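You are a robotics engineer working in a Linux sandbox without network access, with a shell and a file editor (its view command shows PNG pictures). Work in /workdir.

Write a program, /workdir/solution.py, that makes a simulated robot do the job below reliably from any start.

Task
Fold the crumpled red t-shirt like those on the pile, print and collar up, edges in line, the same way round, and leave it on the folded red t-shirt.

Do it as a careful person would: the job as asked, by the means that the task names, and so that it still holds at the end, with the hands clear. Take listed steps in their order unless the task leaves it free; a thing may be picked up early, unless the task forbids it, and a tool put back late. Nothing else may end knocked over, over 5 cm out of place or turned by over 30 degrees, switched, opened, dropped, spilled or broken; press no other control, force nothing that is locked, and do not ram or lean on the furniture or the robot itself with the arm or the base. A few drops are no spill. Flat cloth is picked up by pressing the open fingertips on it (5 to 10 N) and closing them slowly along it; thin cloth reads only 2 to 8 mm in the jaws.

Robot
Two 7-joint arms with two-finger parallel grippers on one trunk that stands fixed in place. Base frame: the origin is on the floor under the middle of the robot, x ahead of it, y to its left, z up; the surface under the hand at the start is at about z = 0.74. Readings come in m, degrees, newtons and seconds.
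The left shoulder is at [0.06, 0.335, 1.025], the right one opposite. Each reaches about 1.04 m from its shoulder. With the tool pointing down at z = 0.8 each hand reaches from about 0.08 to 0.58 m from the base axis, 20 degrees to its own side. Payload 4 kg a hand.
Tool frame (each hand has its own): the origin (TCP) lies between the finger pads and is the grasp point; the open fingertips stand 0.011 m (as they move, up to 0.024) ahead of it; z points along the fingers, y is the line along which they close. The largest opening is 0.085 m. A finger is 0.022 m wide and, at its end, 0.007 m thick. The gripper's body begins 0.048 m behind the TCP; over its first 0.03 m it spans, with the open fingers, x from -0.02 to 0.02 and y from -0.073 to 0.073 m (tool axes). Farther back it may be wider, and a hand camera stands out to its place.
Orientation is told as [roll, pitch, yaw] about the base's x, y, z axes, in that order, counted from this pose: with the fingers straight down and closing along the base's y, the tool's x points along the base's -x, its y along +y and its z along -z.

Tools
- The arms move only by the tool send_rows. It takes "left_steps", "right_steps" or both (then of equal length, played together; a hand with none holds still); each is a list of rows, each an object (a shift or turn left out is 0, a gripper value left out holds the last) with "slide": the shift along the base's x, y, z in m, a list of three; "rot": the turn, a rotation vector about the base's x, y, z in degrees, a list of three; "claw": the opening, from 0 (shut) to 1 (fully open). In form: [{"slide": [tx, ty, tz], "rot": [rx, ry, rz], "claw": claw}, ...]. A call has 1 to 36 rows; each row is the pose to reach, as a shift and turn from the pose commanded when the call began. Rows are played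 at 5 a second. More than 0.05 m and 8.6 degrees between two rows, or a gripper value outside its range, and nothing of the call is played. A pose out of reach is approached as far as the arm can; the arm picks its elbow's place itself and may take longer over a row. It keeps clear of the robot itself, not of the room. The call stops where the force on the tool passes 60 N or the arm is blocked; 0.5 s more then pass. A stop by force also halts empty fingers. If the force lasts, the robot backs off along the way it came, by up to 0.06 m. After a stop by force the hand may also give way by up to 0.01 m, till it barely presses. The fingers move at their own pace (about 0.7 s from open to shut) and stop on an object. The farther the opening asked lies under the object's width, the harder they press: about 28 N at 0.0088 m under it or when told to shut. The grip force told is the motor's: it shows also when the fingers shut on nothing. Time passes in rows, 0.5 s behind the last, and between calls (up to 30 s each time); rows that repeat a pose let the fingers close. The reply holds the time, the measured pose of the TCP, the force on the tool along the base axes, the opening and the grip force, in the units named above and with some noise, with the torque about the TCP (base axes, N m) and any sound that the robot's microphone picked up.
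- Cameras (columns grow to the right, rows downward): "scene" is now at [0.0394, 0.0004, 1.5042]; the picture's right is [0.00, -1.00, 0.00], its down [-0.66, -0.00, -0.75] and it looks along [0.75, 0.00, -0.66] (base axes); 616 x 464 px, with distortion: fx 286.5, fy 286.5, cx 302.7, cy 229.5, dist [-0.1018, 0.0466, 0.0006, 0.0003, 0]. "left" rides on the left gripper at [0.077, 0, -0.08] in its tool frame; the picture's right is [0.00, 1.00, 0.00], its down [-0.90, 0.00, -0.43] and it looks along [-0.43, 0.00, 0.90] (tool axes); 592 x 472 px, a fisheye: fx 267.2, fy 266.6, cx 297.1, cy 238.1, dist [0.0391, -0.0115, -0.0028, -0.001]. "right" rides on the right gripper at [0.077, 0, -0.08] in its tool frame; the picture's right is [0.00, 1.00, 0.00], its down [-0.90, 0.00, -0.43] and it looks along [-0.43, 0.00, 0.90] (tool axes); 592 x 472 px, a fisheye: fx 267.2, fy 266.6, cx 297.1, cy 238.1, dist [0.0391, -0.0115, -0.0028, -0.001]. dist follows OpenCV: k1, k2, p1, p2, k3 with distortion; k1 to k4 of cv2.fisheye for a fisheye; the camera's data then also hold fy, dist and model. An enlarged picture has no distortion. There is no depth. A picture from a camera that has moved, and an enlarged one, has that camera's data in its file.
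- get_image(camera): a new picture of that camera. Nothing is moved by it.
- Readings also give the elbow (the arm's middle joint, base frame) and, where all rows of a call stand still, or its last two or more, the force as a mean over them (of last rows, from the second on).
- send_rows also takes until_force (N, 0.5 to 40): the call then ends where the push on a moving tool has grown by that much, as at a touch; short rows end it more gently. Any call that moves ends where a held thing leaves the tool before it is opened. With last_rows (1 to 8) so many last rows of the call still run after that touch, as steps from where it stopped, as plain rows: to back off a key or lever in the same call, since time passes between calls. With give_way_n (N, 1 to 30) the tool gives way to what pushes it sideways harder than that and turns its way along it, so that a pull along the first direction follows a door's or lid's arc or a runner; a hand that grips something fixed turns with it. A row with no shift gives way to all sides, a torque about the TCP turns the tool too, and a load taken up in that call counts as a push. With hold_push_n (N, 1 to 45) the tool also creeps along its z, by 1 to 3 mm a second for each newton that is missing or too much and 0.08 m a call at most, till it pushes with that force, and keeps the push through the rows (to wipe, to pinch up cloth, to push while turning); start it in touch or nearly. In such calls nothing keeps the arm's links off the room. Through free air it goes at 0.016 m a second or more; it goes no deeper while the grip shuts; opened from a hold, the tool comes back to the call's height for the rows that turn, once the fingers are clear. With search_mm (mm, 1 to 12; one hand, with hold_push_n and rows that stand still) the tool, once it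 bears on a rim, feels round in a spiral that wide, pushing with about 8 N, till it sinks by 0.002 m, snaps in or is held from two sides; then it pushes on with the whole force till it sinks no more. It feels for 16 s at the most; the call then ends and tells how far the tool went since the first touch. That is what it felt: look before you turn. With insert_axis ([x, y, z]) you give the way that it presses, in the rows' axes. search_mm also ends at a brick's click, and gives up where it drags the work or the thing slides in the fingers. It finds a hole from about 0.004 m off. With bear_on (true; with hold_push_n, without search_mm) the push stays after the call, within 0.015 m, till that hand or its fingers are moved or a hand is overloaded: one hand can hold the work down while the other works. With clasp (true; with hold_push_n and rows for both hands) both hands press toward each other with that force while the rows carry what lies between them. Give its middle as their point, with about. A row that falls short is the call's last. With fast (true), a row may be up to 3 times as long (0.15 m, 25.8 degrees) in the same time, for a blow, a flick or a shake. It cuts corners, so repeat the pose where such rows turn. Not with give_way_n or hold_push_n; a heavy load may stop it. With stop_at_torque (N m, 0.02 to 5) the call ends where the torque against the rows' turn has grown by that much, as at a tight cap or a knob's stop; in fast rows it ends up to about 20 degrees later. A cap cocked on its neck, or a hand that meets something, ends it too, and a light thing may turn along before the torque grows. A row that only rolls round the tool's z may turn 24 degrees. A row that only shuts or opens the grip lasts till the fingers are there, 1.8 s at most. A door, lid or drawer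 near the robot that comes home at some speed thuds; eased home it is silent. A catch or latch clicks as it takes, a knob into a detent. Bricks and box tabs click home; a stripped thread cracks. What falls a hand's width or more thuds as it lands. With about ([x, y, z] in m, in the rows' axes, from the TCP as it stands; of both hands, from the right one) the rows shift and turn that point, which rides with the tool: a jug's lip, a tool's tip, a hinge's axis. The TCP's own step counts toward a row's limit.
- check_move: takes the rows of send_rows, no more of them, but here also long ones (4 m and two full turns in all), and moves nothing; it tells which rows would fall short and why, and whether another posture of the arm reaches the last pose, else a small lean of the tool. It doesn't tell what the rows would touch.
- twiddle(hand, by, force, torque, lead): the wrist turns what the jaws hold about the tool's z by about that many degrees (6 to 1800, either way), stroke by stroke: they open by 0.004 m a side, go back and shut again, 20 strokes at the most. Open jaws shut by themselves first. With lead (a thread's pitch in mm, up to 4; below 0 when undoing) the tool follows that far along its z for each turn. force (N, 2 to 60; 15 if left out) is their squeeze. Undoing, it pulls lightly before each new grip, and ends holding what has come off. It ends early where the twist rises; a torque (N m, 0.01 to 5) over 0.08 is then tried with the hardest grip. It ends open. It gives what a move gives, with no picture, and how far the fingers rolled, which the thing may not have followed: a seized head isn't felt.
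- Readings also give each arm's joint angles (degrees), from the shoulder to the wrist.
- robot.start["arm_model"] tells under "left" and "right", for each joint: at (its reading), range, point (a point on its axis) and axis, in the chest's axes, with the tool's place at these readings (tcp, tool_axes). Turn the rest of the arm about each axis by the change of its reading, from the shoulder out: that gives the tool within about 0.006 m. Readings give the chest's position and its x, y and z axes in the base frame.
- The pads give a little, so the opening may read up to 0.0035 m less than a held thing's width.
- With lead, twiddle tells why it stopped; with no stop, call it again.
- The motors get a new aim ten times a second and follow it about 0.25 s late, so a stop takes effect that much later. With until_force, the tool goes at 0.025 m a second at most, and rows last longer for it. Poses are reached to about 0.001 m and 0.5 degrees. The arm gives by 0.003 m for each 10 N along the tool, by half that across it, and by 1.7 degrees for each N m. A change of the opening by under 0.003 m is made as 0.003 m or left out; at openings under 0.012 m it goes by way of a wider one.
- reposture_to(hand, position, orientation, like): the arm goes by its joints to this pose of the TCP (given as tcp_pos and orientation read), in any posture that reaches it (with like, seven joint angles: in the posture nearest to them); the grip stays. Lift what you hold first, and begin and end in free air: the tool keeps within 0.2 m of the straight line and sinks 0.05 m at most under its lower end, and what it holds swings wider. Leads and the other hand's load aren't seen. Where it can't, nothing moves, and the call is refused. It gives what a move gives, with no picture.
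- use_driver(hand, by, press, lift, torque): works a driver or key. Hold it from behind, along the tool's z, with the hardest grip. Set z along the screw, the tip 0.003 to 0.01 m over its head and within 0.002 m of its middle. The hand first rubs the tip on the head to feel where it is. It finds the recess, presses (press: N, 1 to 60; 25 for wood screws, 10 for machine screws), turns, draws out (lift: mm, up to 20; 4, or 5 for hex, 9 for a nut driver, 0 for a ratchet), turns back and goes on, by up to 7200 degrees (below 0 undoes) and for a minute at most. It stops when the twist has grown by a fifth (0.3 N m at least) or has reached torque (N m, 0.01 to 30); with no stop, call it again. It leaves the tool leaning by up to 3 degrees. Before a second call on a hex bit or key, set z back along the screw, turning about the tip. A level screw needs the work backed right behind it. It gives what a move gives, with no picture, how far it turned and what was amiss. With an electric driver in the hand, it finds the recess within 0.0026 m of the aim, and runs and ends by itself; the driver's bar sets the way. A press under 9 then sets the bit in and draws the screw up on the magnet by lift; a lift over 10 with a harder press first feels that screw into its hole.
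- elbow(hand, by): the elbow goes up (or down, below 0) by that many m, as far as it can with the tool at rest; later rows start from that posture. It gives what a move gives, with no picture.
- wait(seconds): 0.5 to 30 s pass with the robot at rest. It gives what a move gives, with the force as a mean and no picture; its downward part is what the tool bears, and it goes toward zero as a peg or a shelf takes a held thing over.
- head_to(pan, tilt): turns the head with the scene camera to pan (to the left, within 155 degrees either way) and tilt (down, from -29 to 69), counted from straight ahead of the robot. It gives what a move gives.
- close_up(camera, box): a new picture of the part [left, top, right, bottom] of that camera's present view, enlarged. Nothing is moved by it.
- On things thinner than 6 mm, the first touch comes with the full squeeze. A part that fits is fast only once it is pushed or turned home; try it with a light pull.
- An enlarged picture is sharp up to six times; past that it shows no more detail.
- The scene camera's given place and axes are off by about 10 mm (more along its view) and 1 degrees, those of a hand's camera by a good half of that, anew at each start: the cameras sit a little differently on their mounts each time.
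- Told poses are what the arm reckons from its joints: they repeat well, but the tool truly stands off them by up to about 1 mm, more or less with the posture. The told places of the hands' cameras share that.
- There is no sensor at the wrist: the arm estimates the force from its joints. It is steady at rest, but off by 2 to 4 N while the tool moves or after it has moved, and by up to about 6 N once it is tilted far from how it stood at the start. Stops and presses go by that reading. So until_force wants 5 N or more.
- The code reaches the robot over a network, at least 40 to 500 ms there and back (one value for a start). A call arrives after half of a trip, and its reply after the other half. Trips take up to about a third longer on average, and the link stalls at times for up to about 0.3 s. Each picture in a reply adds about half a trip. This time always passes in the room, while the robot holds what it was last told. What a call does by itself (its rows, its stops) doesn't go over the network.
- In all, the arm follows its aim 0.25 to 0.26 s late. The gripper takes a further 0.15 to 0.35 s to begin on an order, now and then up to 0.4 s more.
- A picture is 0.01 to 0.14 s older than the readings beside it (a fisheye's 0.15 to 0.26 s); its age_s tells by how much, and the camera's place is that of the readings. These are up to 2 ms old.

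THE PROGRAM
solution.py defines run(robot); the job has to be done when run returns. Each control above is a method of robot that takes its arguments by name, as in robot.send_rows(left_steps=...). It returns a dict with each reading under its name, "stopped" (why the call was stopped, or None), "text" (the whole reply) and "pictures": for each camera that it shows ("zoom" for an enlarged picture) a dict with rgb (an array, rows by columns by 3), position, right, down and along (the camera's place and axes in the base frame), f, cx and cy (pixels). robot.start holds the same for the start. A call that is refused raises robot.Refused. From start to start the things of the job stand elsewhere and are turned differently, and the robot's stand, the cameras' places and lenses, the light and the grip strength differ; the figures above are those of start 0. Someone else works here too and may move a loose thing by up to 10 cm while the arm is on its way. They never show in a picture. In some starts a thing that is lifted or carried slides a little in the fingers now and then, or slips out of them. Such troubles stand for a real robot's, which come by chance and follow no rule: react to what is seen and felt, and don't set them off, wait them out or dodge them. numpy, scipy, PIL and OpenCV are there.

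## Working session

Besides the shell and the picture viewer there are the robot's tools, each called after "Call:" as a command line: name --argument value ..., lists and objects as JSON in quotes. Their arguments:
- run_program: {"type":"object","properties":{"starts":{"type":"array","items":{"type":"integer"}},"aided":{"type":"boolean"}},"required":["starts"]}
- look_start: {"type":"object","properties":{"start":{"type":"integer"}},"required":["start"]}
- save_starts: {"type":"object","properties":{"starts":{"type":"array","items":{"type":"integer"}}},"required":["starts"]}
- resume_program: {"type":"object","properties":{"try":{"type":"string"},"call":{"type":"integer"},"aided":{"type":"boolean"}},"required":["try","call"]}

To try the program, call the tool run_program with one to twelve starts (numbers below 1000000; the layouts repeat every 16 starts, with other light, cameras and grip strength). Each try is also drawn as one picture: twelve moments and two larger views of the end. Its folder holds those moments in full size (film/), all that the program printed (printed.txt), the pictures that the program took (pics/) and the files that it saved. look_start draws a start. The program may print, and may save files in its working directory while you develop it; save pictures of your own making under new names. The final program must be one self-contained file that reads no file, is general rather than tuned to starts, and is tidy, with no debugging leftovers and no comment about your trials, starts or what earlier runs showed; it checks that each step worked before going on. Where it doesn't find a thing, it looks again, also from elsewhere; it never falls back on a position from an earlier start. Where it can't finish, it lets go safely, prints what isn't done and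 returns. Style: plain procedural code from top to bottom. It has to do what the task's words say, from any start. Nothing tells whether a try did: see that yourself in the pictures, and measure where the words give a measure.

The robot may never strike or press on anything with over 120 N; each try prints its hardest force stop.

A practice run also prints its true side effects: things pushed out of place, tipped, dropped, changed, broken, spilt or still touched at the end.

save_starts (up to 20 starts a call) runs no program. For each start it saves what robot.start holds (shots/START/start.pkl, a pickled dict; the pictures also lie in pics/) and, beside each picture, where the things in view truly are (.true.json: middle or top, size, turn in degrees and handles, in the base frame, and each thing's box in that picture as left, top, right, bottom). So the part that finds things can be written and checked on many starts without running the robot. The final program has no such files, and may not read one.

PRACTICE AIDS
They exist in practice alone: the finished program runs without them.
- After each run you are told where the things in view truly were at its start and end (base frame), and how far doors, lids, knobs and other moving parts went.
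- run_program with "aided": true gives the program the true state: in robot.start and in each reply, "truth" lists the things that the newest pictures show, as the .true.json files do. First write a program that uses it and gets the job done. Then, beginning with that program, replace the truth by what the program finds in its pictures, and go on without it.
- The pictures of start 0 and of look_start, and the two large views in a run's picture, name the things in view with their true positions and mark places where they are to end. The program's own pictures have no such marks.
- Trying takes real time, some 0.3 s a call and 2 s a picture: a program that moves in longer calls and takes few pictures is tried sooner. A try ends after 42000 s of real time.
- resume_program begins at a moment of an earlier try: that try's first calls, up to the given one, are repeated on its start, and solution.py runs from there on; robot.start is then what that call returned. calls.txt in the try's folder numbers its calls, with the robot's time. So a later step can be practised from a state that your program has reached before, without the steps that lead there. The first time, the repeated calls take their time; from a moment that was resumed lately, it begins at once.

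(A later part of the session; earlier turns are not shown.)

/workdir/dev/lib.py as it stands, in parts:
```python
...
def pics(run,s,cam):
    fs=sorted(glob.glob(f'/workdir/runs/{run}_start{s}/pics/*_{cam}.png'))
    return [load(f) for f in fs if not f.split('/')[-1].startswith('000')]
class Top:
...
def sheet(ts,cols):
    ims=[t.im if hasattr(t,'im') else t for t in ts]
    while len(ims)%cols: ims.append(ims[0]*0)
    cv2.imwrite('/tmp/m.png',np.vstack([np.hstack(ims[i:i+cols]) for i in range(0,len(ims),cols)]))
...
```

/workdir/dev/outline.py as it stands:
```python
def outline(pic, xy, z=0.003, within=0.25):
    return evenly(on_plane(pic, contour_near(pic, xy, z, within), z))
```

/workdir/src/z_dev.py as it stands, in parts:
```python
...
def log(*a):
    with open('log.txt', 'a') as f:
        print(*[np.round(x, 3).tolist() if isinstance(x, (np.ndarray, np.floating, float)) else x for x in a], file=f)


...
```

View /tmp/m.png

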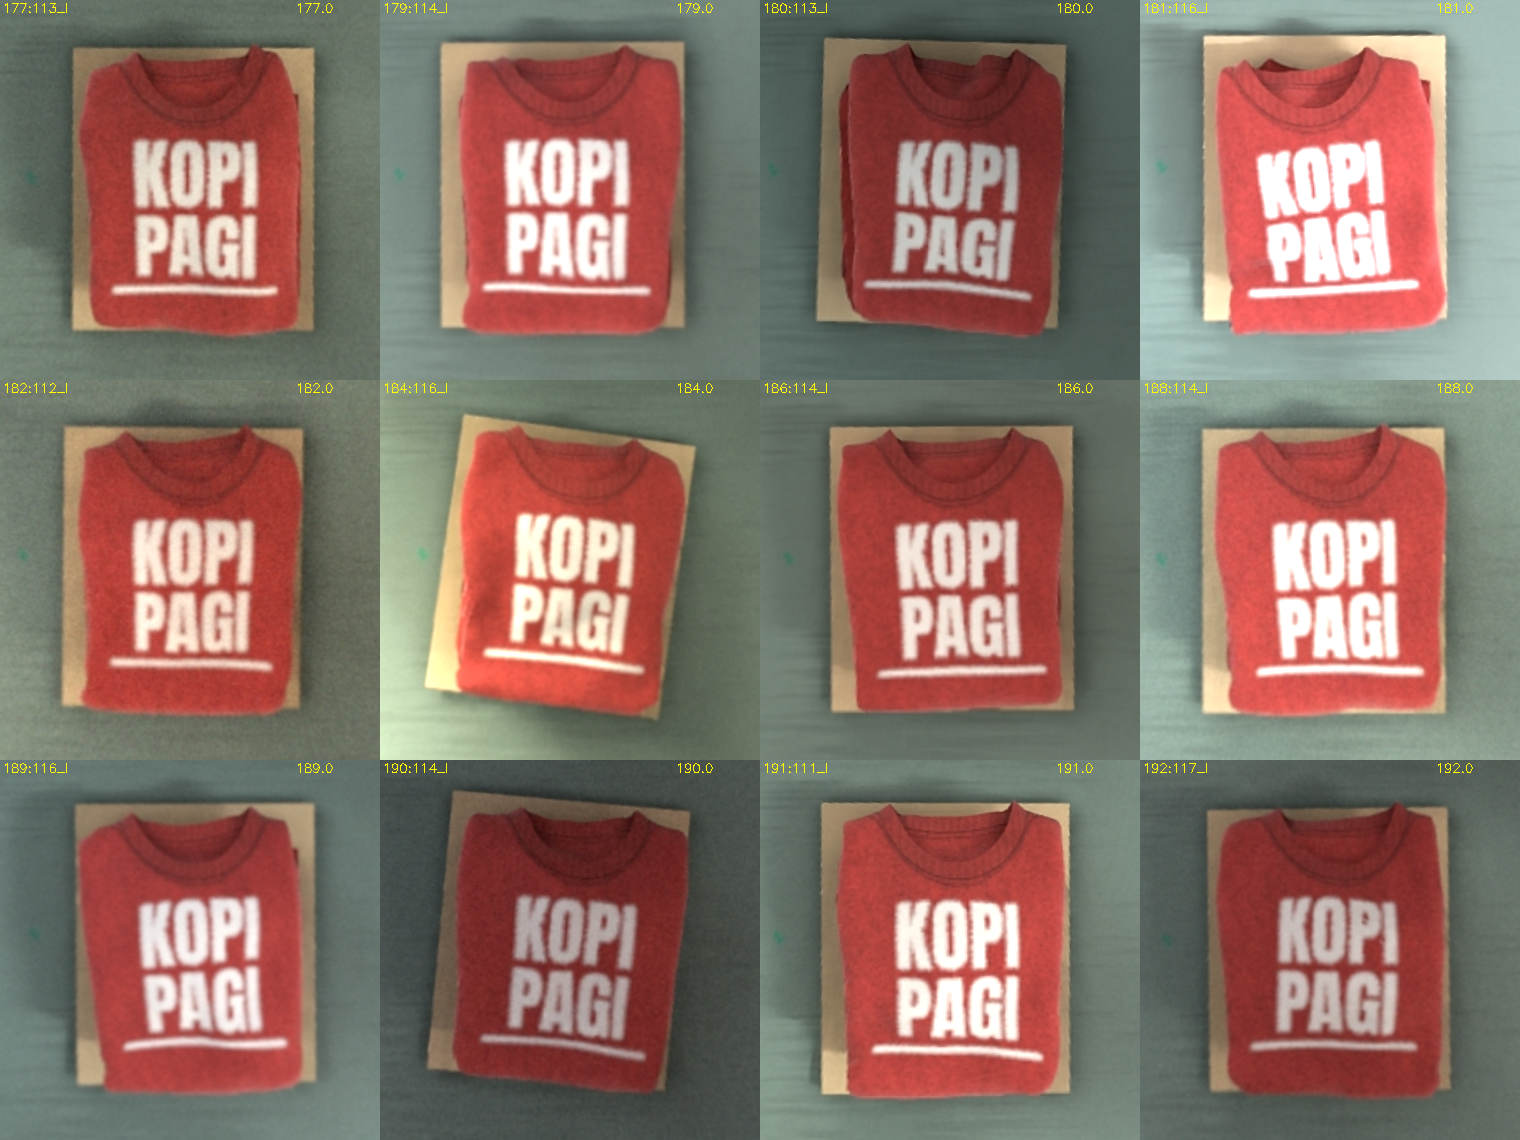

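```bash
cd /workdir/src; cat c_see.py d_grip.py
```

```text
# ---------------------------------------------------------------- pictures

def corrected(pic, fix):
    """The picture with its camera shifted and turned on its mount."""
    axes = np.array([pic['right'], pic['down'], pic['along']], float)
    right, down, along = Rotation.from_rotvec(fix[3:]).as_matrix() @ axes
    return dict(pic, right=right, down=down, along=along, position=np.array(pic['position']) + fix[:3] @ axes)


def lens_of(pic):
    K = np.array([[pic['f'], 0, pic['cx']], [0, pic.get('fy', pic['f']), pic['cy']], [0, 0, 1]], float)
    return K, np.array(pic.get('dist', np.zeros(4)), float)


def on_plane(pic, pixels, z):
    """Where the rays through these pixels meet the level z."""
    undistort = cv2.fisheye.undistortPoints if pic.get('model') == 'fisheye' else cv2.undistortPoints
    n = undistort(np.asarray(pixels, float).reshape(-1, 1, 2), *lens_of(pic)).reshape(-1, 2)
    d = n[:, :1] * pic['right'] + n[:, 1:] * pic['down'] + pic['along']
    return pic['position'][:2] + d[:, :2] * ((TABLE + z - pic['position'][2]) / np.minimum(d[:, 2], -0.05))[:, None]


def colours_at(pic, places, z):
    """The colours that a hand camera sees at these places on the level z."""
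    d = np.c_[places.reshape(-1, 2), np.full(places.size // 2, TABLE + z)] - pic['position']
    n = np.c_[d @ pic['right'], d @ pic['down']] / np.maximum(d @ pic['along'], 1e-3)[:, None]
    pixels = cv2.fisheye.distortPoints(n[:, None], *lens_of(pic)).reshape(places.shape).astype(np.float32)
    return cv2.remap(pic['rgb'].astype(np.float32), pixels[..., 0], pixels[..., 1], cv2.INTER_LINEAR)


def grid(middle, way, length, width, step=0.002):
    a, b = np.meshgrid(np.arange(-length / 2, length / 2, step), np.arange(-width / 2, width / 2, step), indexing='ij')
    return middle + a[..., None] * way + b[..., None] * left_of(way)


def redness(rgb):
    rgb = cv2.GaussianBlur(rgb.astype(np.float32), (0, 0), 0.9)
    return rgb[..., 0] / (rgb[..., 1] + rgb[..., 2] + 4)


def red_contours(pic):
    """Pixel outlines of the red things in a picture."""
    r = cv2.resize(redness(pic['rgb']), None, fx=2, fy=2, interpolation=cv2.INTER_LINEAR)
    if (r > 1.05).sum() < 400:
        return []
    level = np.median(r[r > 1.05])
    mask = cv2.morphologyEx((r > 0.72 * level).astype(np.uint8), cv2.MORPH_OPEN, np.ones((3, 3)))
    found = []
    for c in cv2.findContours(mask, cv2.RETR_EXTERNAL, cv2.CHAIN_APPROX_NONE)[0]:
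        if cv2.contourArea(c) > 600:
            inside = cv2.drawContours(np.zeros_like(mask), [c], 0, 1, -1) & mask
            if np.median(r[inside > 0]) > 0.88 * level:
                found.append(c[:, 0] / 2.0 - 0.25)
    return found


def without_pile(pic):
    """The picture with the pile painted over, so that a shirt that touches it keeps an outline of its own."""
    rows, columns = np.nonzero(redness(pic['rgb']) > 0.7)
    rgb = pic['rgb'].copy()
    for z in (0.0, 0.055) if len(rows) else ():
        near = np.linalg.norm(on_plane(pic, np.c_[columns, rows], z) - STATE['pile'], axis=1) < PILE_RADIUS
        rgb[rows[near], columns[near]] = 60
    return dict(pic, rgb=rgb)


def contour_near(pic, xy, z, within=0.25):
    """The pixel outline of the piece of red cloth nearest to xy."""
    best = None
    for c in red_contours(pic):
        shape = on_plane(pic, c, z)
        if area_of(shape) > 0.012 and np.linalg.norm(middle_of(shape) - xy) < within:
            best, within = c, np.linalg.norm(middle_of(shape) - xy)
    need(best is not None, 'the shirt is not where it was looked for')
    return best


def print_in(pic, contour):
    """The pixels of white print within a pixel outline, and the share of it that they take."""
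    inside = cv2.fillPoly(np.zeros(pic['rgb'].shape[:2], np.uint8), [contour.round().astype(np.int32)], 1)
    inside = cv2.erode(inside, np.ones((5, 5))) > 0
    green = pic['rgb'][..., 1].astype(float)
    white = inside & (green > np.median(pic['rgb'][..., 0][inside]) * 0.95)
    return np.argwhere(white)[:, ::-1], white.sum() / max(inside.sum(), 1)


def hull_of(contour):
    return evenly(cv2.convexHull(contour.astype(np.float32))[:, 0].astype(float), 1.0)


def box_around(shape, near=0.0):
    """Middle, long way (the one nearest to the heading `near`), length and width of the tightest rectangle."""
    middle, _, angle = cv2.minAreaRect(shape.astype(np.float32))
    way = toward(wrap(angle, near, 90))
    return np.array(middle), way, np.ptp(shape @ way), np.ptp(shape @ left_of(way))


def shirts_in(pic):
    """(likeness to a pile, middle) for each piece of red cloth on the table, the most pile-like first."""
    found = []
    for c in red_contours(pic):
        shape = on_plane(pic, hull_of(c), 0.03)
        x, y = middle_of(shape)
        if 0.015 < area_of(shape) < 0.25 and 0.2 < x < 1.0 and abs(y) < 0.8:
            _, _, length, width = box_around(shape)
            printed = min(print_in(pic, hull_of(c))[1], 0.1)
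            found.append((area_of(shape) / (length * width) + 2 * printed - max(0, length * width - 0.06) * 3, np.array([x, y])))
    return sorted(found, key=lambda f: -f[0])


def table_edge(pic, xy):
    """The x of the table's near edge: the first line across where the colour changes, coming from xy; or None."""
    places = grid(np.array([xy[0] - 0.25, xy[1]]), toward(180), 0.5, 0.4)
    rgb = cv2.GaussianBlur(colours_at(pic, places, 0.0), (0, 0), 1.0)
    tone = np.log(rgb + 8)
    hue = tone - tone.mean(2, keepdims=True)
    step = np.abs(tone[6:] - tone[:-6]).mean(2) + 3 * np.abs(hue[6:] - hue[:-6]).mean(2)
    red = cv2.dilate((redness(rgb) > 0.85).astype(np.uint8), np.ones((15, 5)))[3:-3] > 0
    strength = np.percentile(np.where(red, 0, step), 35, axis=1)
    if strength.max() <= 0.2:
        return None
    first = np.argmax(strength > 0.2)
    return places[3 + first + strength[first:first + 6].argmax(), 0, 0]


def mount_error(pics, xy):
    """The camera's error on its mount that makes several views of flat cloth agree."""
    contours = [contour_near(p, xy, 0.003) for p in pics]
    spread = np.r_[[0.005] * 3, [0.008] * 3]

    def misfit(f, scale):
        shapes = [on_plane(corrected(p, f * spread), c, 0.003) for p, c in zip(pics, contours)]
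        d = np.concatenate([gaps(shapes[i - 1][::8], shapes[i]) for i in range(len(pics))]) / scale
        return np.r_[0.5 * np.sign(d) * np.sqrt(np.log1p(d * d)), f]
    f = np.zeros(6)
    for scale in (0.006, 0.0015):
        f = least_squares(misfit, f, args=(scale,), max_nfev=15).x
    return f * spread


def height_of(pics, middle):
    """The level at which two views of a printed top agree."""
    def likeness(z):
        a, b = (colours_at(p, grid(middle, toward(0), 0.16, 0.14), z)[..., 1].ravel() for p in pics)
        return np.corrcoef(a, b)[0, 1]
    return max(np.arange(0.01, 0.16, 0.001), key=likeness)


# ---------------------------------------------------------------- pinching cloth

def grip(hand, xy, closing, lean=0.0, slack=0, camera=None, z=0.001):
    """A pinch pose with both fingertips level, closing within `slack` of the heading `closing`.

    `lean` keeps the wrist over on the hand's own side; `camera` is the side wanted for the camera."""
    best = None
    for turn in range(-slack, slack + 1, 5):
        across = toward(closing + turn + 90)
        for a in range(-64, 65, 2):
            cost = (turn / 30) ** 2 + (a / 45) ** 2 + (max(0, lean + SIDE[hand] * across[1] * a) / 6) ** 2
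            if (best is None or cost < best[0]) and all(reachable(hand, np.r_[xy, z + up], across * a) for up in (0, 0.05)):
                best = cost, closing + turn + 90, across * a
    need(best is not None, 'the cloth is out of reach')
    yaw = wrap(best[1], azimuth(hand, xy) if camera is None else camera, 180)
    if toward(yaw) @ best[2] < -31 or abs(yaw - azimuth(hand, xy)) > 165:
        yaw += 180
    return pose(xy, z + 0.011 * np.sin(np.radians(np.hypot(*best[2]))), wrap(yaw, azimuth(hand, xy)), best[2])


def jaw_line(p, way):
    """The line along which the fingers close, pointing to the side of `way`."""
    return toward(wrap(p[3] + 90, heading(way), 180))


def opened(p, claw, dz=0.0):
    """The pose at this opening; open fingers are shorter, so the hand goes in a little."""
    q = shifted(p, dz=dz, claw=claw)
    q[:3] += tool_axis(p[4:6]) * (FINGER - np.interp(claw, [0, 0.3, 0.6, 1.0], [FINGER, 0.024, 0.0205, 0.011]))
    return q


def holds(hand, least=0.0008):
    return least < STATE['reply'][hand + '_gripper_width'] < 0.018


def pinch(grips, claw, outs=(), least=0.0008):
    """Set the open fingertips on the cloth and close them along it, pressing harder after a miss.

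    With `outs`, the inner finger stands still while the outer one sweeps the edge up to it."""
    def stage(hand, share, dz):
        aside = jaw_line(grips[hand], outs[hand]) * claw * share * 0.0425 if hand in outs else (0, 0)
        return opened(shifted(grips[hand], aside), claw * share, dz)
    ways = {hand: [shifted(stage(hand, 1, 0.14), inward(hand, -0.04 * (len(grips) - 1)), claw=claw), stage(hand, 1, 0.08)] for hand in grips}
    make_room(grips)
    need(move(ways, fast=True) or move(ways), 'the hand did not get over the cloth')
    steps = ((1, 0.04), (1, 0.012), (1, 0.002), (0.85, -0.001), (0.55, 0), (0.25, -0.0005), (0, -0.001), (0, 0), (0, 0.001), (0, 0.002))
    press = 0.001 * min(STATE['misses'], 2)
    need(move({hand: [stage(hand, share, dz - press) for share, dz in steps] for hand in grips}), 'the hand did not get down on the cloth')
    if not all(holds(hand, least) for hand in grips):
        STATE['misses'] += 1
        move({hand: letting_go(STATE[hand], outs[hand] * 0.02 if hand in outs else (0, 0), claw) for hand in grips})
        raise Missed('the fingers missed the cloth')
    STATE['misses'] = 0


def letting_go(p, sweep, claw=0.35):
    """Poses that open the jaws, comb the cloth flat along `sweep` and rise."""
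    steps = ((0.02, 0), (0.06, 0), (0.12, 0), (0.3, 0), (0.6, 0), (1.0, 0.002), (1.15, 0.02), (1.15, 0.055), (1.15, 0.09))
    return [shifted(p, np.array(sweep) * share, dz + 0.0003 * i, claw if dz < 0.05 else 0.6) for i, (share, dz) in enumerate(steps)]


def carry_out(ways, sweeps, claw=0.35, step=0.045):
    """Take held cloth through the poses, and let it go at the last one."""
    need(move({hand: w + letting_go(w[-1], sweeps[hand], claw) for hand, w in ways.items()}, step), 'the cloth did not go the whole way')


def arc(p, to, height, z, lean, yaw, n):
    """Poses from p over to `to` on half an ellipse."""
    return [placed(p, p[:2] + (to - p[:2]) * (1 - np.cos(np.pi * f)) / 2, p[2] + (z - p[2]) * f + height * np.sin(np.pi * f),
                   lean=p[4:6] + (lean - p[4:6]) * f, yaw=p[3] + (yaw - p[3]) * f) for f in np.linspace(0, 1, n + 1)[1:]]
```

```bash
cd /workdir/src; cat e_job.py
```

```text
# ---------------------------------------------------------------- finding things

def find_shirts():
    """Rough places of the pile and of the loose shirt, from the head's camera."""
    make_room([])
    for pan, tilt in ((0, 48), (30, 48), (-30, 48), (0, 32), (0, 62)):
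        STATE['robot'].head_to(pan=pan, tilt=tilt)
        pic = picture('scene')
        found = shirts_in(pic)
        if len(found) > 1 and 'pile' in STATE:
            found.sort(key=lambda f: np.linalg.norm(f[1] - STATE['pile']))
        if len(found) > 1 and found[0][0] > 0.95:
            STATE['pile'] = found[0][1]
        loose = shirts_in(without_pile(pic)) if 'pile' in STATE else []
        if loose:
            STATE['shirt'] = loose[0][1]
            return
    raise Trouble('the pile and the loose shirt are not both to be seen')


def look(z=0.005):
    """The loose shirt's outline and the share of print within it, seen from over its middle."""
    for _ in range(4):
        aim = STATE['shirt']
        pic = without_pile(view('right', aim + (0.02, 0)))
        try:
            contour = contour_near(pic, aim, z)
        except Trouble:
            find_shirts()
            continue
        shape = evenly(on_plane(pic, contour, z))
        STATE['shirt'] = (shape.min(0) + shape.max(0)) / 2
        if np.all(np.abs(STATE['shirt'] - aim) < 0.27 - np.minimum(np.ptp(shape, axis=0) / 2, 0.235)):
            return shape, print_in(pic, contour)[1]
    raise Trouble('the shirt is not to be seen whole')


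def calibrate(hand):
    """Find how a hand's camera sits on its mount, from three views of the shirt."""
    STATE['fix'].pop(hand, None)
    views = (((0, 0), -80 * SIDE[hand]), ((0.02, -0.08 * SIDE[hand]), 0), ((0.02, 0.08 * SIDE[hand]), 0))
    STATE['fix'][hand] = mount_error([view(hand, STATE['shirt'] + d, yaw) for d, yaw in views], STATE['shirt'])
    note('fix', hand, STATE['fix'][hand] * 1000)


def choose_place():
    """Where the collar is to lie while the shirt is folded: on the table, in reach, and clear of the pile."""
    for aside in (0.0, 0.1, 0.2):
        xy = STATE['shirt'] + (-0.03, aside)
        edge = table_edge(view('right', xy), xy + (0.06, 0.15))
        if edge is not None:
            STATE['place'] = np.array([max(edge + 0.015, 0.35), min(STATE['pile'][1] - 0.425, max(0, STATE['shirt'][1] + 0.2))])
            note('edge', edge, 'place', STATE['place'])
            return
    raise Trouble("the table's edge is not to be seen")


def pile_from_above():
    """A picture of the pile, its pixel outline, and the height of its top."""
    for _ in range(3):
        pic = view('left', STATE['pile'] - (0.04, 0))
        hull = hull_of(contour_near(pic, STATE['pile'], 0.055))
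        aim, STATE['pile'] = STATE['pile'], box_around(on_plane(pic, hull, 0.055))[0]
        if np.linalg.norm(STATE['pile'] - aim) < 0.03:
            break
    return pic, hull, height_of([pic, view('left', STATE['pile'] - (0.03, 0.15))], STATE['pile'])


def measure_pile():
    """Middle, way to the collar, length, width and height of the pile."""
    pic, hull, height = pile_from_above()
    middle, way, length, width = box_around(on_plane(pic, hull, height - 0.006))
    if length < width:
        way, length, width = left_of(way), width, length
    pixels, printed = print_in(pic, hull)
    need(printed > 0.05 and length < 0.27, 'the pile is not to be seen clearly')
    print_at = on_plane(pic, pixels, height).mean(0)
    note('pile', middle, heading(way), length, width, height, (middle - print_at) @ way, printed)
    return middle, way * np.sign((middle - print_at) @ way), length, width, height


# ---------------------------------------------------------------- from the heap to lying flat

def tip_grip(hand, tip, out, deeper):
    return grip(hand, tip - out * (0.016 + deeper), heading(out) + 90, slack=20)


def trail(hand, side, yaw):
    """Let the shirt hang from one hand and lay it down in a line, the held end to that side."""
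    way = toward(100 * side)
    end = STATE['place'] + (max(0.11, 0.45 - STATE['place'][0]), 0.21 * side - 0.02)
    STATE['shirt'] = end - way * 0.22
    p = STATE[hand]
    need(move({hand: [placed(p, p[:2], max(p[2], 0.18)), pose(end - way * 0.38, 0.46, (p[3] + 2 * yaw) / 3)]}, hold=1), 'the shirt slipped')
    carry_out({hand: [pose(end - way * 0.38, 0.39, yaw), pose(end - way * 0.17, 0.13, yaw), pose(end, 0.008, yaw)]}, {hand: way * 0.015})


def draw_out(tip, out, deeper):
    """Lift the shirt by one tip and trail it to the left, so that the tip farthest from it comes to lie on the right."""
    hand = 'right' if tip[1] < 0.1 else 'left'
    g = tip_grip(hand, tip, out, deeper)
    pinch({hand: g}, 0.5, least=0.0016)
    trail(hand, 1, wrap(g[3] + wrap(100 - heading(out)), 20 if hand == 'right' else -20))


def ends_of(shape):
    """The tips at the left and the right end of the shirt, each with the way out of it."""
    k = (shape @ toward(-112)).argmax()
    a, b = farthest(shape, toward(100)), shape[k]
    return {'left': (a, unit(a - b)), 'right': (b, unit(unit(b - a) + way_out(shape, k)))}


def sleeves_of(shape):
    """The tips of the sleeves after a sleeve and a corner of the hem were spread: the free one lies farthest away."""
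    k = shape[:, 0].argmax()
    near_it = shape[shape[:, 0] > shape[k, 0] - 0.05]
    hand = 'right' if near_it[:, 1].mean() > shape[k, 1] else 'left'
    return dict(ends_of(shape), **{hand: (shape[k], way_out(shape, k))})


def abreast(dx, z, half, lean):
    """Poses for both hands, dx beyond the collar's place and `half` to either side of it, closing along x."""
    return {hand: pose(STATE['place'] + (dx, s * half), z, wrap(90, STATE[hand][3], 180), inward(hand, lean)) for hand, s in SIDE.items()}


def spread(tips, deeper):
    """Hang the shirt between two tips and trail it down toward the robot; between the sleeves, this lays the hem out."""
    note('tips', tips['left'][0], tips['right'][0], np.linalg.norm(tips['left'][0] - tips['right'][0]))
    need(tips['left'][0][1] - tips['right'][0][1] > 0.16, 'the tips are too near each other for two hands')
    pinch({hand: tip_grip(hand, *tips[hand], deeper) for hand in SIDE}, 0.45, least=0.0016)
    STATE['shirt'] = STATE['place'] + (0.2, 0)
    half = SPAN / 2 - deeper
    lift = {hand: shifted(STATE[hand], dz=0.15) for hand in SIDE}
    need(move(both(lift, abreast(0.22, 0.39, half, 15), abreast(0.39, 0.37, half, 10)), hold=2), 'the shirt slipped')
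    lay = [abreast(dx, z, half, lean) for dx, z, lean in ((0.35, 0.29, 10), (0.15, 0.11, 5), (0.035, 0.008, 0))]
    carry_out(both(*lay), {hand: inward(hand, -0.025) for hand in SIDE})


def hang(corners, deeper):
    """Hang the shirt from the corners of its hem, so that all folds drop out, and trail it down away from the robot."""
    note('hem', *corners)
    across = unit(corners[0] - corners[1])
    out, bite = -left_of(across), 0.02 + deeper
    grips = {hand: grip(hand, c - s * across * 0.015 - out * bite, heading(out), slack=45, camera=90) for (hand, s), c in zip(SIDE.items(), corners)}
    pinch(grips, (bite + 0.011) / 0.085, dict.fromkeys(SIDE, out), 0.0016)
    STATE['shirt'] = STATE['place'] + (LENGTH / 2, 0)
    lift = {hand: shifted(g, (-0.04, 0), 0.12) for hand, g in grips.items()}
    need(move(both(lift, abreast(0.15, 0.44, 0.141, 20), abreast(-0.05, 0.47, 0.141, 20)), hold=3), 'the shirt slipped')
    lay = [abreast(dx, z, 0.141, lean) for dx, z, lean in ((-0.015, 0.43, 20), (0.1, 0.345, 20), (0.3, 0.13, 15), (0.39, 0.035, 15), (LENGTH - bite, 0.007, 15))]
    carry_out(both(*lay), dict.fromkeys(SIDE, (0.022, 0)))


def lies_flat(shape, slack):
    """Whether the collar shows, the body is square and of full size but for a curled hem, and the sleeves stand out from it."""
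    if collar_of(shape) is None:
        return False
    neck, up, across = frame_of(shape, None)
    lengths = [(neck - edge_from(shape, neck + across * a, -up)) @ up for a in (0.125, 0, -0.125)]
    widths = [(edge_from(shape, neck - up * d, across) - edge_from(shape, neck - up * d, -across)) @ across for d in (0.25, 0.3, min(lengths) - 0.035)]
    sleeves = [((shape - neck) @ (s * across)).max() for s in (1, -1)]
    note('flat', neck, heading(up), np.array(lengths), np.array(widths), np.array(sleeves), 'area', area_of(shape))
    return min(min(lengths) - (LENGTH - 0.05), 0.025 - np.ptp(lengths), min(widths) - 0.29, min(sleeves) - 0.17) > -slack


def put_down():
    """Lay down whatever the hands still hold, and let go; tells whether the shirt was left drawn out in a line."""
    high = [hand for hand in SIDE if holds(hand) and STATE[hand][2] > 0.05]
    for hand in SIDE:
        if hand not in high and STATE[hand][2] < 0.09:
            move({hand: letting_go(STATE[hand], (0, 0))})
    try:
        if len(high) == 1:
            make_room(high)
            trail(high[0], SIDE[high[0]], STATE[high[0]][3])
        elif high:
            shift = STATE['place'] + (0.2, 0) - (STATE['left'][:2] + STATE['right'][:2]) / 2
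            ways = {hand: [placed(p, p[:2] + shift + (dx, 0), z) for dx, z in ((0.1, max(p[2], 0.3)), (-0.1, 0.01))] for hand, p in ((h, STATE[h]) for h in SIDE)}
            carry_out(ways, dict.fromkeys(SIDE, (0, 0)))
    except Trouble:
        move({hand: letting_go(STATE[hand], (0, 0)) for hand in high})
        return False
    return len(high) == 1


def lay_flat():
    """Bring the shirt to lie flat and print down, with its collar toward the robot."""
    steps = []
    for _ in range(30):
        shape, printed = look(0.008)
        last = steps[-1] if steps else None
        at_pile = np.linalg.norm(shape - STATE['pile'], axis=1).min() < PILE_RADIUS + 0.005
        wide = np.ptp(shape[:, 1]) > 0.37 and not at_pile
        print_up = last == 'hang' and printed > 0.02
        hem = None if at_pile or print_up else hem_of(shape)
        deeper = 0.005 * (STATE['misses'] % 3)
        note('state', steps, 'wide', wide, 'hem', hem is not None, 'collar', collar_of(shape) is not None, 'print', printed, 'at pile', at_pile)
        try:
            if hem and last == 'hang' and lies_flat(shape, 0.009 * (steps.count('hang') - 1)):
                return shape
            if hem and 'right' not in STATE['fix']:
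                calibrate('right')
            elif hem and steps.count('hang') < 3:
                hang(hem, deeper)
                steps.append('hang')
            elif wide and last in ('draw', 'spread') and steps.count('spread') < 3:
                spread(ends_of(shape) if last == 'draw' else sleeves_of(shape), deeper)
                steps.append('spread')
            else:
                lobes = lobes_of(shape)
                if last or at_pile:
                    way = toward(-100 if at_pile or print_up else {'draw': -100, 'spread': 0, 'hang': 100}[last])
                    lobes.sort(key=lambda lobe: -lobe[0] @ way)
                draw_out(*lobes[0], deeper)
                steps = ['draw']
        except Missed:
            pass
        except Trouble as trouble:
            print('trying again:', trouble)
            steps = ['draw'] if put_down() else []
    raise Trouble('the shirt would not lie flat')


# ---------------------------------------------------------------- folding

def flip(hand, edge, out, bite, to, after, z, comb, bow=np.zeros(2)):
    """Pinch an edge that points `out`, turn it over on a way bent aside by `bow`, and lay it down at `to`, pointing along `after`."""
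    g = grip(hand, edge - out * bite, heading(out), slack=20, camera=0)
    pinch({hand: g}, (bite + 0.008) / 0.085, {hand: out})
    to = to - after * bite
    way = arc(g, to, 0.3 * np.linalg.norm(to - g[:2]) + 0.01, z, np.zeros(2), g[3] + wrap(heading(-after) - heading(out)), 6)
    way = [shifted(p, bow * np.sin(np.pi * (i + 1) / len(way))) for i, p in enumerate(way)]
    if not move({hand: way + letting_go(way[-1], after * comb, 0.3)}):
        move({hand: letting_go(STATE[hand], (0, 0))})


def fold_sleeve(hand, shape, neck, up, side, deeper):
    """Turn a sleeve over onto the back, with the side seam taut so that the side cannot roll up; tells whether it lay there already."""
    edge = edge_from(shape, neck - up * SLEEVE_AT, side)
    aside = (edge - neck) @ side
    note('flip sleeve', hand, aside)
    if aside > 0.115:
        to = edge - side * 2 * (aside - FOLD_AT_SLEEVE)
        flip(hand, edge, side, 0.02 + deeper, to, -side, 0.012 if hand == 'right' else 0.018, 0.03, up * 0.022)
    return aside <= 0.115


def fold_corner(hand, shape, neck, up, side, deeper):
    """Turn a corner of the hem over to the middle of the hem; tells whether it lay there already."""
    lower = (neck - shape) @ up > 0.3
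    k = np.where(lower, shape @ (side - 0.3 * up), -np.inf).argmax()
    aside = ((shape[lower] - neck) @ side).max()
    note('flip corner', hand, (shape[k] - neck) @ np.c_[-up, side], wrap(heading(way_out(shape, k)) - heading(side)))
    if aside > 0.11:
        to = edge_from(shape, neck, -up) + side * (2 * FOLD_AT_HEM - WIDTH / 2) - up * 0.003
        flip(hand, shape[k], way_out(shape, k), 0.027 + deeper, to, unit(-side - up * 0.7), 0.008, 0.025)
    return aside <= 0.11


def fold_sides(neck):
    """Fold in one side after the other; gives the outline of the strip and the middle of its collar."""
    shape = look()[0]
    for hand in ('right', 'left'):
        neck = np.mean(collar_of(shape) or [neck], 0)
        up = unit(neck - edge_from(shape, neck + (0.36, 0), toward(90)) + (0, WIDTH / 2))
        for fold in (fold_sleeve, fold_corner):
            for attempt in range(4):
                try:
                    if fold(hand, shape, neck, up, -SIDE[hand] * left_of(up), 0.004 * attempt):
                        break
                except Missed:
                    pass
                shape = look()[0]
                neck = np.mean(collar_of(shape) or [neck], 0)
            else:
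                raise Trouble('a side of the shirt does not stay folded')
    return shape, neck


def hem_grip(hand, shape, neck, up, side, inset):
    """A pinch on the hem of the strip; the lower corner of the outer finger comes in over it `inset` from that side."""
    length = (neck - edge_from(shape, neck + side * 0.04, -up)) @ up
    aside = min((edge_from(shape, neck - up * (length - 0.025), side) - neck) @ side, 0.085) - inset
    ends = [(neck - edge_from(shape, neck + side * (aside + d), -up, 0.003)) @ up for d in (-0.012, -0.005, 0.002)]
    rim = neck + side * aside - up * max(min(ends), max(ends) - 0.012)
    g = grip(hand, rim + up * 0.02 - side * 0.01, heading(up), lean=38, slack=60, camera=-90 * SIDE[hand])
    return placed(g, rim + jaw_line(g, up) * 0.03 + unit(g[4:6]) * 0.009, g[2])


def fold_hem(shape, neck):
    """Lay the hem over to the collar; gives the outline of the packet."""
    for attempt in range(3):
        neck, up, across = midline_of(shape, neck)
        note('strip', neck, heading(up), np.array([[(edge_from(shape, neck - up * a, s * across) - neck) @ across for s in (1, -1)] for a in (0.04, 0.1, 0.2, 0.3, 0.37)]))
        top, foot = ((edge_from(shape, neck - up * d, across) - neck) @ across for d in (0.07, 0.36))
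        aim = unit(up * 0.39 - across * max(0, foot - top + 0.004))     # keeps the left edge of a flared hem within the shoulder's
        note('aim', top, foot, max(0, foot - top + 0.004))
        grips, ways = {}, {}
        for hand, s in SIDE.items():
            g = grips[hand] = hem_grip(hand, shape, neck, up, s * across, 0.018 + 0.004 * attempt)
            to = g[:2] + aim * (2 * ((neck - g[:2]) @ aim - FOLD_ACROSS) - 0.015)
            ways[hand] = arc(g, to, 0.11, 0.026, inward(hand, 35), wrap(heading(across), g[3], 180), 10)
        try:
            pinch(grips, 0.565, dict.fromkeys(SIDE, -up), 0.0018 - 0.0004 * attempt)
            if move({hand: way[:3] for hand, way in ways.items()}) and all(holds(hand) for hand in SIDE):
                carry_out({hand: way[3:] for hand, way in ways.items()}, dict.fromkeys(SIDE, up * 0.02))
                STATE['shirt'] = neck - up * 0.11
            else:
                carry_out({hand: [way[0], shifted(grips[hand], dz=0.008)] for hand, way in ways.items()}, dict.fromkeys(SIDE, -up * 0.02))
        except Missed:
            pass
        shape = look(0.012)[0]
        if np.ptp(shape @ up) < 0.26:
            return shape
    raise Trouble('the hem does not stay folded')


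def deliver(pile, way, height):
    """Lift the packet by its fold and trail it onto the pile, which turns it print up."""
    leans = {'left': 12, 'right': 28}
    for attempt in range(4):
        shape = look(0.012)[0]
        middle, up, length, width = box_around(shape, 180)
        note('packet', middle, heading(up), area_of(shape) / (length * width), length, width)
        bite = 0.011 + 0.003 * attempt
        held = {hand: edge_from(shape, middle - s * left_of(up) * 0.062, -up) + up * bite for hand, s in SIDE.items()}
        grips = {hand: grip(hand, xy, heading(up), leans[hand], 30, 90) for hand, xy in held.items()}
        try:
            pinch(grips, (bite + 0.0125) / 0.0425, least=0.0058 - 0.001 * attempt)
            break
        except Missed:
            need(attempt < 3, 'the fingers get no hold on the folded shirt')

    def over(ahead, z):
        return {hand: placed(g, pile + way * (ahead + 0.021 + (held[hand] - middle) @ up) + SIDE[hand] * left_of(way) * 0.062, height + z,
                             yaw=g[3] + wrap(heading(way) - heading(-up))) for hand, g in grips.items()}
    lift = [{hand: shifted(g, up * a, z) for hand, g in grips.items()} for a, z in ((0.01, 0.04), (0.07, 0.14), (0.16, 0.22), (0.17, height + 0.25))]
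    need(move(both(*lift, over(0.21, 0.25)), hold=2) and all(holds(hand) for hand in SIDE), 'the shirt slipped')
    carry_out(both(over(0.21, 0.195), over(0.1, 0.11), over(0.02, 0.035), over(0, 0.014)), dict.fromkeys(SIDE, -way * 0.03), 0.4, 0.03)


def faults_on_pile(pile, way, length, width, height):
    """What is amiss with the shirt as it lies on the pile."""
    pic, hull, top = pile_from_above()
    STATE['pile'] = pile
    shape = on_plane(pic, hull, height + 0.018) - pile
    beyond = [(shape @ w).max() - size / 2 for w, size in ((way, length), (-way, length), (left_of(way), width), (-left_of(way), width))]
    pixels, printed = print_in(pic, hull)
    print_at = on_plane(pic, pixels, top).mean(0) - pile if printed > 0.12 else None
    note('final', np.array(beyond), 'print', printed, print_at if print_at is None else print_at @ np.c_[way, left_of(way)], 'thick', top - height)
    checks = {'the shirt is not on the pile': top > height + 0.008,
              "its edges are not in line with the pile's": max(beyond) < 0.022,
              'its print is not up and in the middle': print_at is not None and abs(print_at @ left_of(way)) < 0.025}
    return [fault for fault, passed in checks.items() if not passed]


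def take_back(pile, way, height):
    """Lift whatever lies loose on the pile, and draw it out on the table."""
    for ahead in (0.07, -0.07, 0.0):
        g = grip('left', pile + way * ahead, heading(way) + 90, slack=45, z=height + 0.003)
        try:
            pinch({'left': g}, 0.6, least=0.0016)
            trail('left', 1, -20)
            return
        except Missed:
            pass


def run(robot):
    STATE.clear()
    STATE.update(robot=robot, reply=robot.start, fix={}, misses=0)
    for hand, s in SIDE.items():
        STATE[hand] = measured(hand, azimuth(hand, robot.start[hand + '_tcp_pos']) - s * robot.start[hand + '_joint angles'][6])
    on_pile = False
    for attempts_left in (2, 1, 0):
        try:
            if on_pile:
                take_back(pile, way, height)
                on_pile = False
            find_shirts()
            if 'place' not in STATE:
                choose_place()
            neck = np.mean(collar_of(lay_flat()), 0)
            calibrate('left')
            calibrate('right')
            fold_hem(*fold_sides(neck))
            pile, way, length, width, height = measure_pile()
            on_pile = True
            deliver(pile, way, height)
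            faults = faults_on_pile(pile, way, length, width, height)
        except Trouble as trouble:
            faults = [str(trouble)]
            put_down()
        if not faults:
            break
        if attempts_left:
            print('trying again:', '; '.join(faults))
    make_room([])
    print('not done: ' + '; '.join(faults) if faults else 'the shirt lies folded on the pile')
```

```bash
cd /workdir/runs; for s in 177 179 180 181 182 184 186 188 189 190 191 192; do echo -n "$s "; grep -h "NOTE aim\|NOTE pile" 052_start$s/log.txt | tr '\n' ' '; echo; done; ls 052_start181; cat /workdir/src/z_dev.py | head -120
```

```text
177 NOTE aim 0.083 0.074 0 NOTE pile [0.513, 0.317] 0.556 0.223 0.183 0.043 0.03 0.185 
179 NOTE aim 0.081 0.079 0.001 NOTE pile [0.509, 0.317] 0.244 0.221 0.183 0.044 0.032 0.199 
180 NOTE aim 0.08 0.078 0.003 NOTE pile [0.56, 0.36] 0.166 0.22 0.181 0.045 0.033 0.215 
181 NOTE aim 0.087 0.075 0 NOTE pile [0.51, 0.517] 1.769 0.222 0.181 0.045 0.034 0.207 
182 NOTE aim 0.086 0.077 0 NOTE pile [0.509, 0.315] 0.152 0.218 0.18 0.046 0.029 0.179 
184 NOTE aim 0.087 0.08 0 NOTE pile [0.609, 0.336] -5.26 0.225 0.181 0.045 0.036 0.205 
186 NOTE aim 0.086 0.08 0 NOTE pile [0.512, 0.368] 2.255 0.224 0.182 0.046 0.033 0.187 
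188 NOTE aim 0.087 0.078 0 NOTE pile [0.462, 0.364] 2.118 0.223 0.181 0.048 0.035 0.214 
189 NOTE aim 0.086 0.079 0 NOTE pile [0.509, 0.518] 2.673 0.221 0.18 0.044 0.034 0.221 
190 NOTE aim 0.088 0.085 0.001 NOTE pile [0.51, 0.289] -3.515 0.223 0.181 0.047 0.03 0.179 
191 NOTE aim 0.085 0.08 0 NOTE pile [0.51, 0.417] 0.468 0.22 0.182 0.045 0.033 0.201 
192 NOTE aim 0.087 0.078 0 NOTE pile [0.662, 0.366] 1.716 0.222 0.181 0.045 0.03 0.187 
calls.txt
film
film.png
log.txt
pics
printed.txt
solution.py

# ================================================================ development only
import time as _time, inspect as _inspect
_T0 = _time.time()
V = {}


def log(*a):
    with open('log.txt', 'a') as f:
        print(*[np.round(x, 3).tolist() if isinstance(x, (np.ndarray, np.floating, float)) else x for x in a], file=f)


def truth(name='red t-shirt'):
    for t in STATE.get('truth') or []:
        if t['name'] == name:
            return t


def _who():
    return '<'.join(f.function for f in _inspect.stack(0)[2:7] if f.function not in ('move', '_run_code', '<module>', '<listcomp>', 'run'))[:40]


_play, _picture, _need = play, picture, need


def play(paths, **o):
    if STATE['reply']['t'] > V.get('cap', 700) or _time.time() - _T0 > 14000:
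        raise RuntimeError('time cap')
    ok = _play(paths, **o)
    r = STATE['reply']
    s = '[%s] t=%.1f real=%.0f %s' % (_who(), r['t'], _time.time() - _T0, (r.get('stopped') or '')[:90])
    for h in paths:
        m = measured(h, STATE[h][3])
        s += ' | %s %s Fz=%s w=%.4f' % (h[0], ' '.join(['%.3f' % v for v in m[:3]] + ['%.0f' % v for v in m[3:6]]), r[h + '_ft_force'][2], r[h + '_gripper_width']) + ' q=' + ','.join('%.0f' % v for v in r[h + '_joint angles'])
    for line in r['text'].split('\n'):
        if line and not line.startswith(('t:', 'left_', 'right_', 'chest', 'head pan', 'right joints allow', 'left joints allow', 'stopped in')):
            s += '\n     ! ' + line[:300]
    log(s)
    return ok


def picture(camera):
    p = _picture(camera)
    t = truth()
    log('   pic', _who(), camera, 't=%.1f' % STATE['reply']['t'], *(['own', t.get('own_corners'), 'neck', t.get('neck'), 'open', t.get('lies_open'), 'top', t.get('top_z')] if t else []))
    return p


def need(condition, complaint):
    if not condition:
        log('TROUBLE', _who(), complaint)
    _need(condition, complaint)


_pinch = pinch


def pinch(*a, **k):
    try:
        _pinch(*a, **k)
    except Missed:
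        log('TROUBLE missed', _who())
        raise


class _Spy:
    def __init__(self, robot):
        self._r = robot

    def __getattr__(self, name):
        f = getattr(self._r, name)
        if name == 'reposture_to':
            def h(**k):
                try:
                    r = f(**k)
                except Exception as e:
                    log('REPOSTURE refused', str(e)[:200])
                    raise
                log('REPOSTURE', k['hand'], 't=%.1f' % r['t'], np.round(STATE['reply'][k['hand'] + '_joint angles']), np.round(r[k['hand'] + '_joint angles']), r.get('stopped'))
                return r
            return h
        if name not in ('get_image', 'close_up'):
            return f

        def g(**k):
            r = f(**k)
            STATE['truth'] = r.get('truth')
            return r
        return g


_run = run


def run(robot):
    import traceback
    try:
        _run(_Spy(robot))
    except Exception as e:
        log(traceback.format_exc())
        print('CRASH', repr(e)[:100])


def note(*a):
    log('NOTE', *a)


_run2 = run


def run(robot):
    if 'VARIANTS' in globals():
        k = int(round(sum(robot.start['left_joint angles']) * 10)) % len(VARIANTS)
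        V.update(VARIANTS[k])
        log('NOTE variant', VARIANTS[k])
    _run2(robot)
```

```bash
cd /workdir/dev; cat > pv.py <<'E'
exec(open('/workdir/dev/lib.py').read())
run=sys.argv[1]; ts=[]
for s in sys.argv[2].split(','):
    P=pics(run,s,'left')
    for i,z in ((-4,0.045),(-2,0.075)):
        p=P[i]; sh=outline(p,p['position'][:2]-[0.05,0],z,0.35); c=(sh.max(0)+sh.min(0))/2
        if i==-4: c0=c
        ts.append(Top(p,c0,0.3,380,z))
sheet(ts,4)
E
python3 pv.py 052 181,188
```

```text
(no output)
```

View /tmp/m.png

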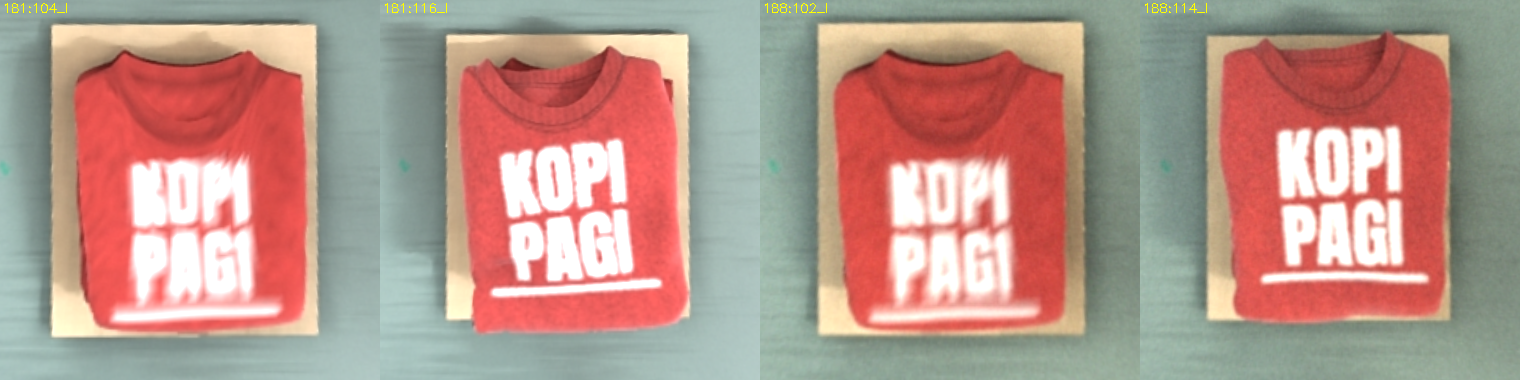

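View /workdir/runs/052_start181/film.png

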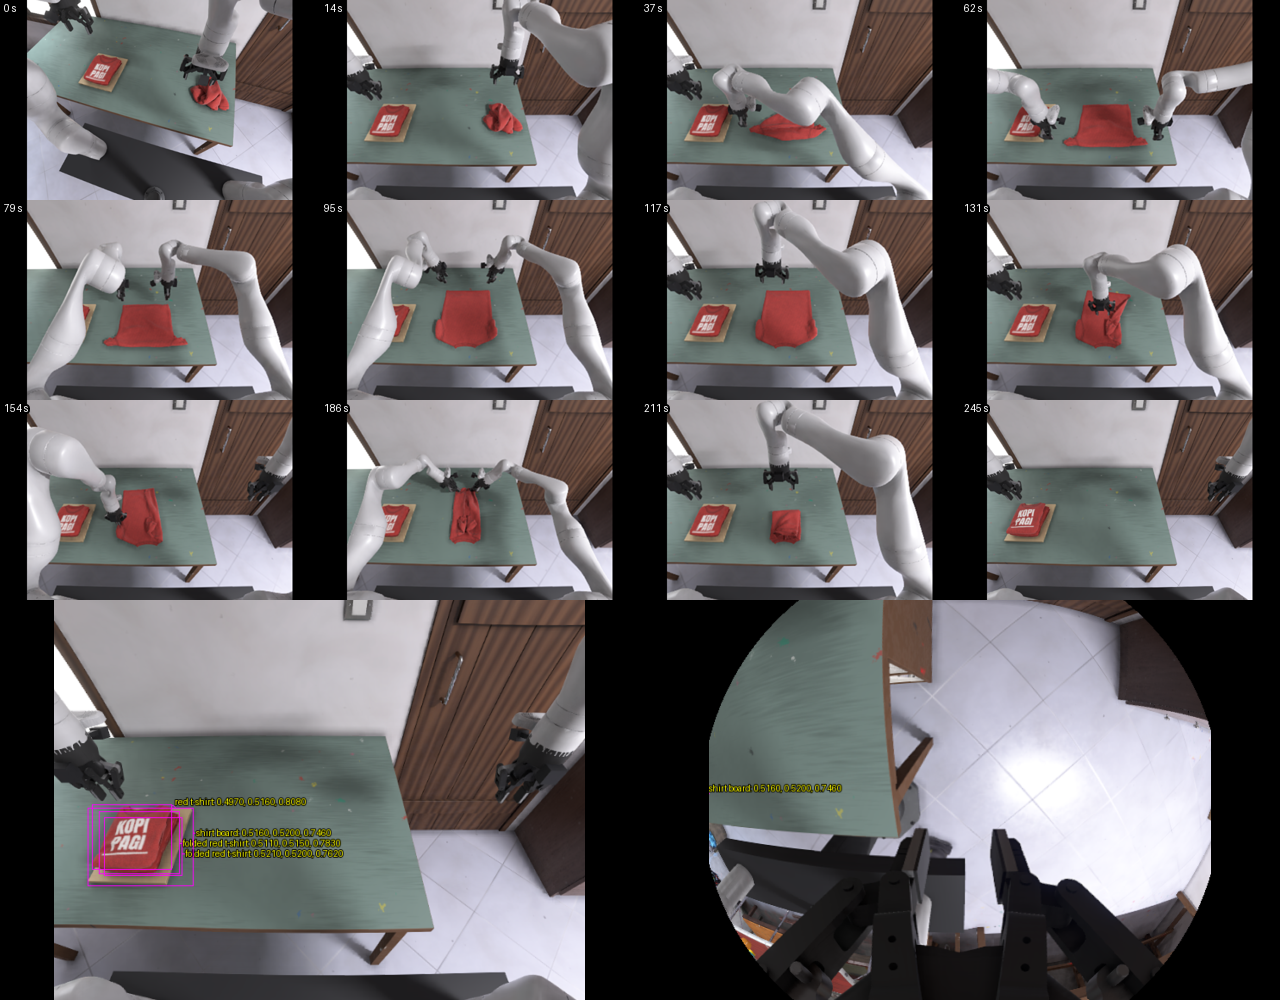

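```bash
cd /workdir/runs; python3 - <<'E'
import glob,re
v=[]
for f in sorted(glob.glob('0[3-5]*_start*/log.txt')):
    for l in open(f):
        if l.startswith('NOTE final'):
            m=re.findall(r'\[.*?\]',l)
            if len(m)==2:
                b,p=eval(m[0]),eval(m[1]); v.append((round(p[0]-(b[0]-b[1])/2,4),f[:12],max(b)))
v.sort(); print(len(v),v[:3],v[-6:])
E
cd /workdir/src; cat a_geo.py b_arm.py c_see.py d_grip.py e_job.py | grep -v '^ *note(' | awk 'length>130{print length": "$0}'; python3 -m pyflakes --version
```

```text
43 [(-0.0205, '032_start150', 0.007), (-0.0195, '032_start154', 0.013), (-0.0195, '033_start173', 0.005)] [(-0.0095, '052_start189', 0.006), (-0.009, '052_start184', 0.01), (-0.009, '052_start192', 0.014), (-0.0075, '032_start153', 0.007), (-0.0065, '032_start147', 0.014), (0.0025, '033_start165', 0.016)]
138:     """The two corners of a hem that faces away from the robot (the left one first), or None: a straight edge between two square sides."""
136:             flares = [(edge_from(shape, c - out * d, s * across) - c) @ across for c, s in ((a, 1), (b, -1)) for d in (0.05, 0.1, 0.14)]
150:     top, foot = (np.mean([edge_from(shape, neck - up * d, s * across) for d in depths for s in (1, -1)], 0) for depths in ((0.05, 0.1), (0.32, 0.36)))
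142:     row = {'slide': (tcp_of(p) - tcp_of(begin)).tolist(), 'rot': (rotation_of(p) * rotation_of(begin).inv()).as_rotvec(degrees=True).tolist()}
141:     ways = {hand: [shifted(stage(hand, 1, 0.14), inward(hand, -0.04 * (len(grips) - 1)), claw=claw), stage(hand, 1, 0.08)] for hand in grips}
136:     steps = ((1, 0.04), (1, 0.012), (1, 0.002), (0.85, -0.001), (0.55, 0), (0.25, -0.0005), (0, -0.001), (0, 0), (0, 0.001), (0, 0.002))
139:     need(move({hand: [stage(hand, share, dz - press) for share, dz in steps] for hand in grips}), 'the hand did not get down on the cloth')
132:     return [shifted(p, np.array(sweep) * share, dz + 0.0003 * i, claw if dz < 0.05 else 0.6) for i, (share, dz) in enumerate(steps)]
137:     need(move({hand: w + letting_go(w[-1], sweeps[hand], claw) for hand, w in ways.items()}, step), 'the cloth did not go the whole way')
140:     need(move({hand: [placed(p, p[:2], max(p[2], 0.18)), pose(end - way * 0.38, 0.46, (p[3] + 2 * yaw) / 3)]}, hold=1), 'the shirt slipped')
137:     carry_out({hand: [pose(end - way * 0.38, 0.39, yaw), pose(end - way * 0.17, 0.13, yaw), pose(end, 0.008, yaw)]}, {hand: way * 0.015})
138:     return {hand: pose(STATE['place'] + (dx, s * half), z, wrap(90, STATE[hand][3], 180), inward(hand, lean)) for hand, s in SIDE.items()}
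149:     grips = {hand: grip(hand, c - s * across * 0.015 - out * bite, heading(out), slack=45, camera=90) for (hand, s), c in zip(SIDE.items(), corners)}
161:     lay = [abreast(dx, z, 0.141, lean) for dx, z, lean in ((-0.015, 0.43, 20), (0.1, 0.345, 20), (0.3, 0.13, 15), (0.39, 0.035, 15), (LENGTH - bite, 0.007, 15))]
151:     widths = [(edge_from(shape, neck - up * d, across) - edge_from(shape, neck - up * d, -across)) @ across for d in (0.25, 0.3, min(lengths) - 0.035)]
162:             ways = {hand: [placed(p, p[:2] + shift + (dx, 0), z) for dx, z in ((0.1, max(p[2], 0.3)), (-0.1, 0.01))] for hand, p in ((h, STATE[h]) for h in SIDE)}
134:     """Pinch an edge that points `out`, turn it over on a way bent aside by `bow`, and lay it down at `to`, pointing along `after`."""
136:     """Turn a sleeve over onto the back, with the side seam taut so that the side cannot roll up; tells whether it lay there already."""
131:         aim = unit(up * 0.39 - across * max(0, foot - top + 0.004))     # keeps the left edge of a flared hem within the shoulder's
138:                 carry_out({hand: [way[0], shifted(grips[hand], dz=0.008)] for hand, way in ways.items()}, dict.fromkeys(SIDE, -up * 0.02))
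138:         return {hand: placed(g, pile + way * (ahead + 0.021 + (held[hand] - middle) @ up) + SIDE[hand] * left_of(way) * 0.062, height + z,
149:     lift = [{hand: shifted(g, up * a, z) for hand, g in grips.items()} for a, z in ((0.01, 0.04), (0.07, 0.14), (0.16, 0.22), (0.17, height + 0.25))]
135:     carry_out(both(over(0.21, 0.195), over(0.1, 0.11), over(0.02, 0.035), over(0, 0.014)), dict.fromkeys(SIDE, -way * 0.03), 0.4, 0.03)
137:     beyond = [(shape @ w).max() - size / 2 for w, size in ((way, length), (-way, length), (left_of(way), width), (-left_of(way), width))]
python3.13: No module named pyflakes
```

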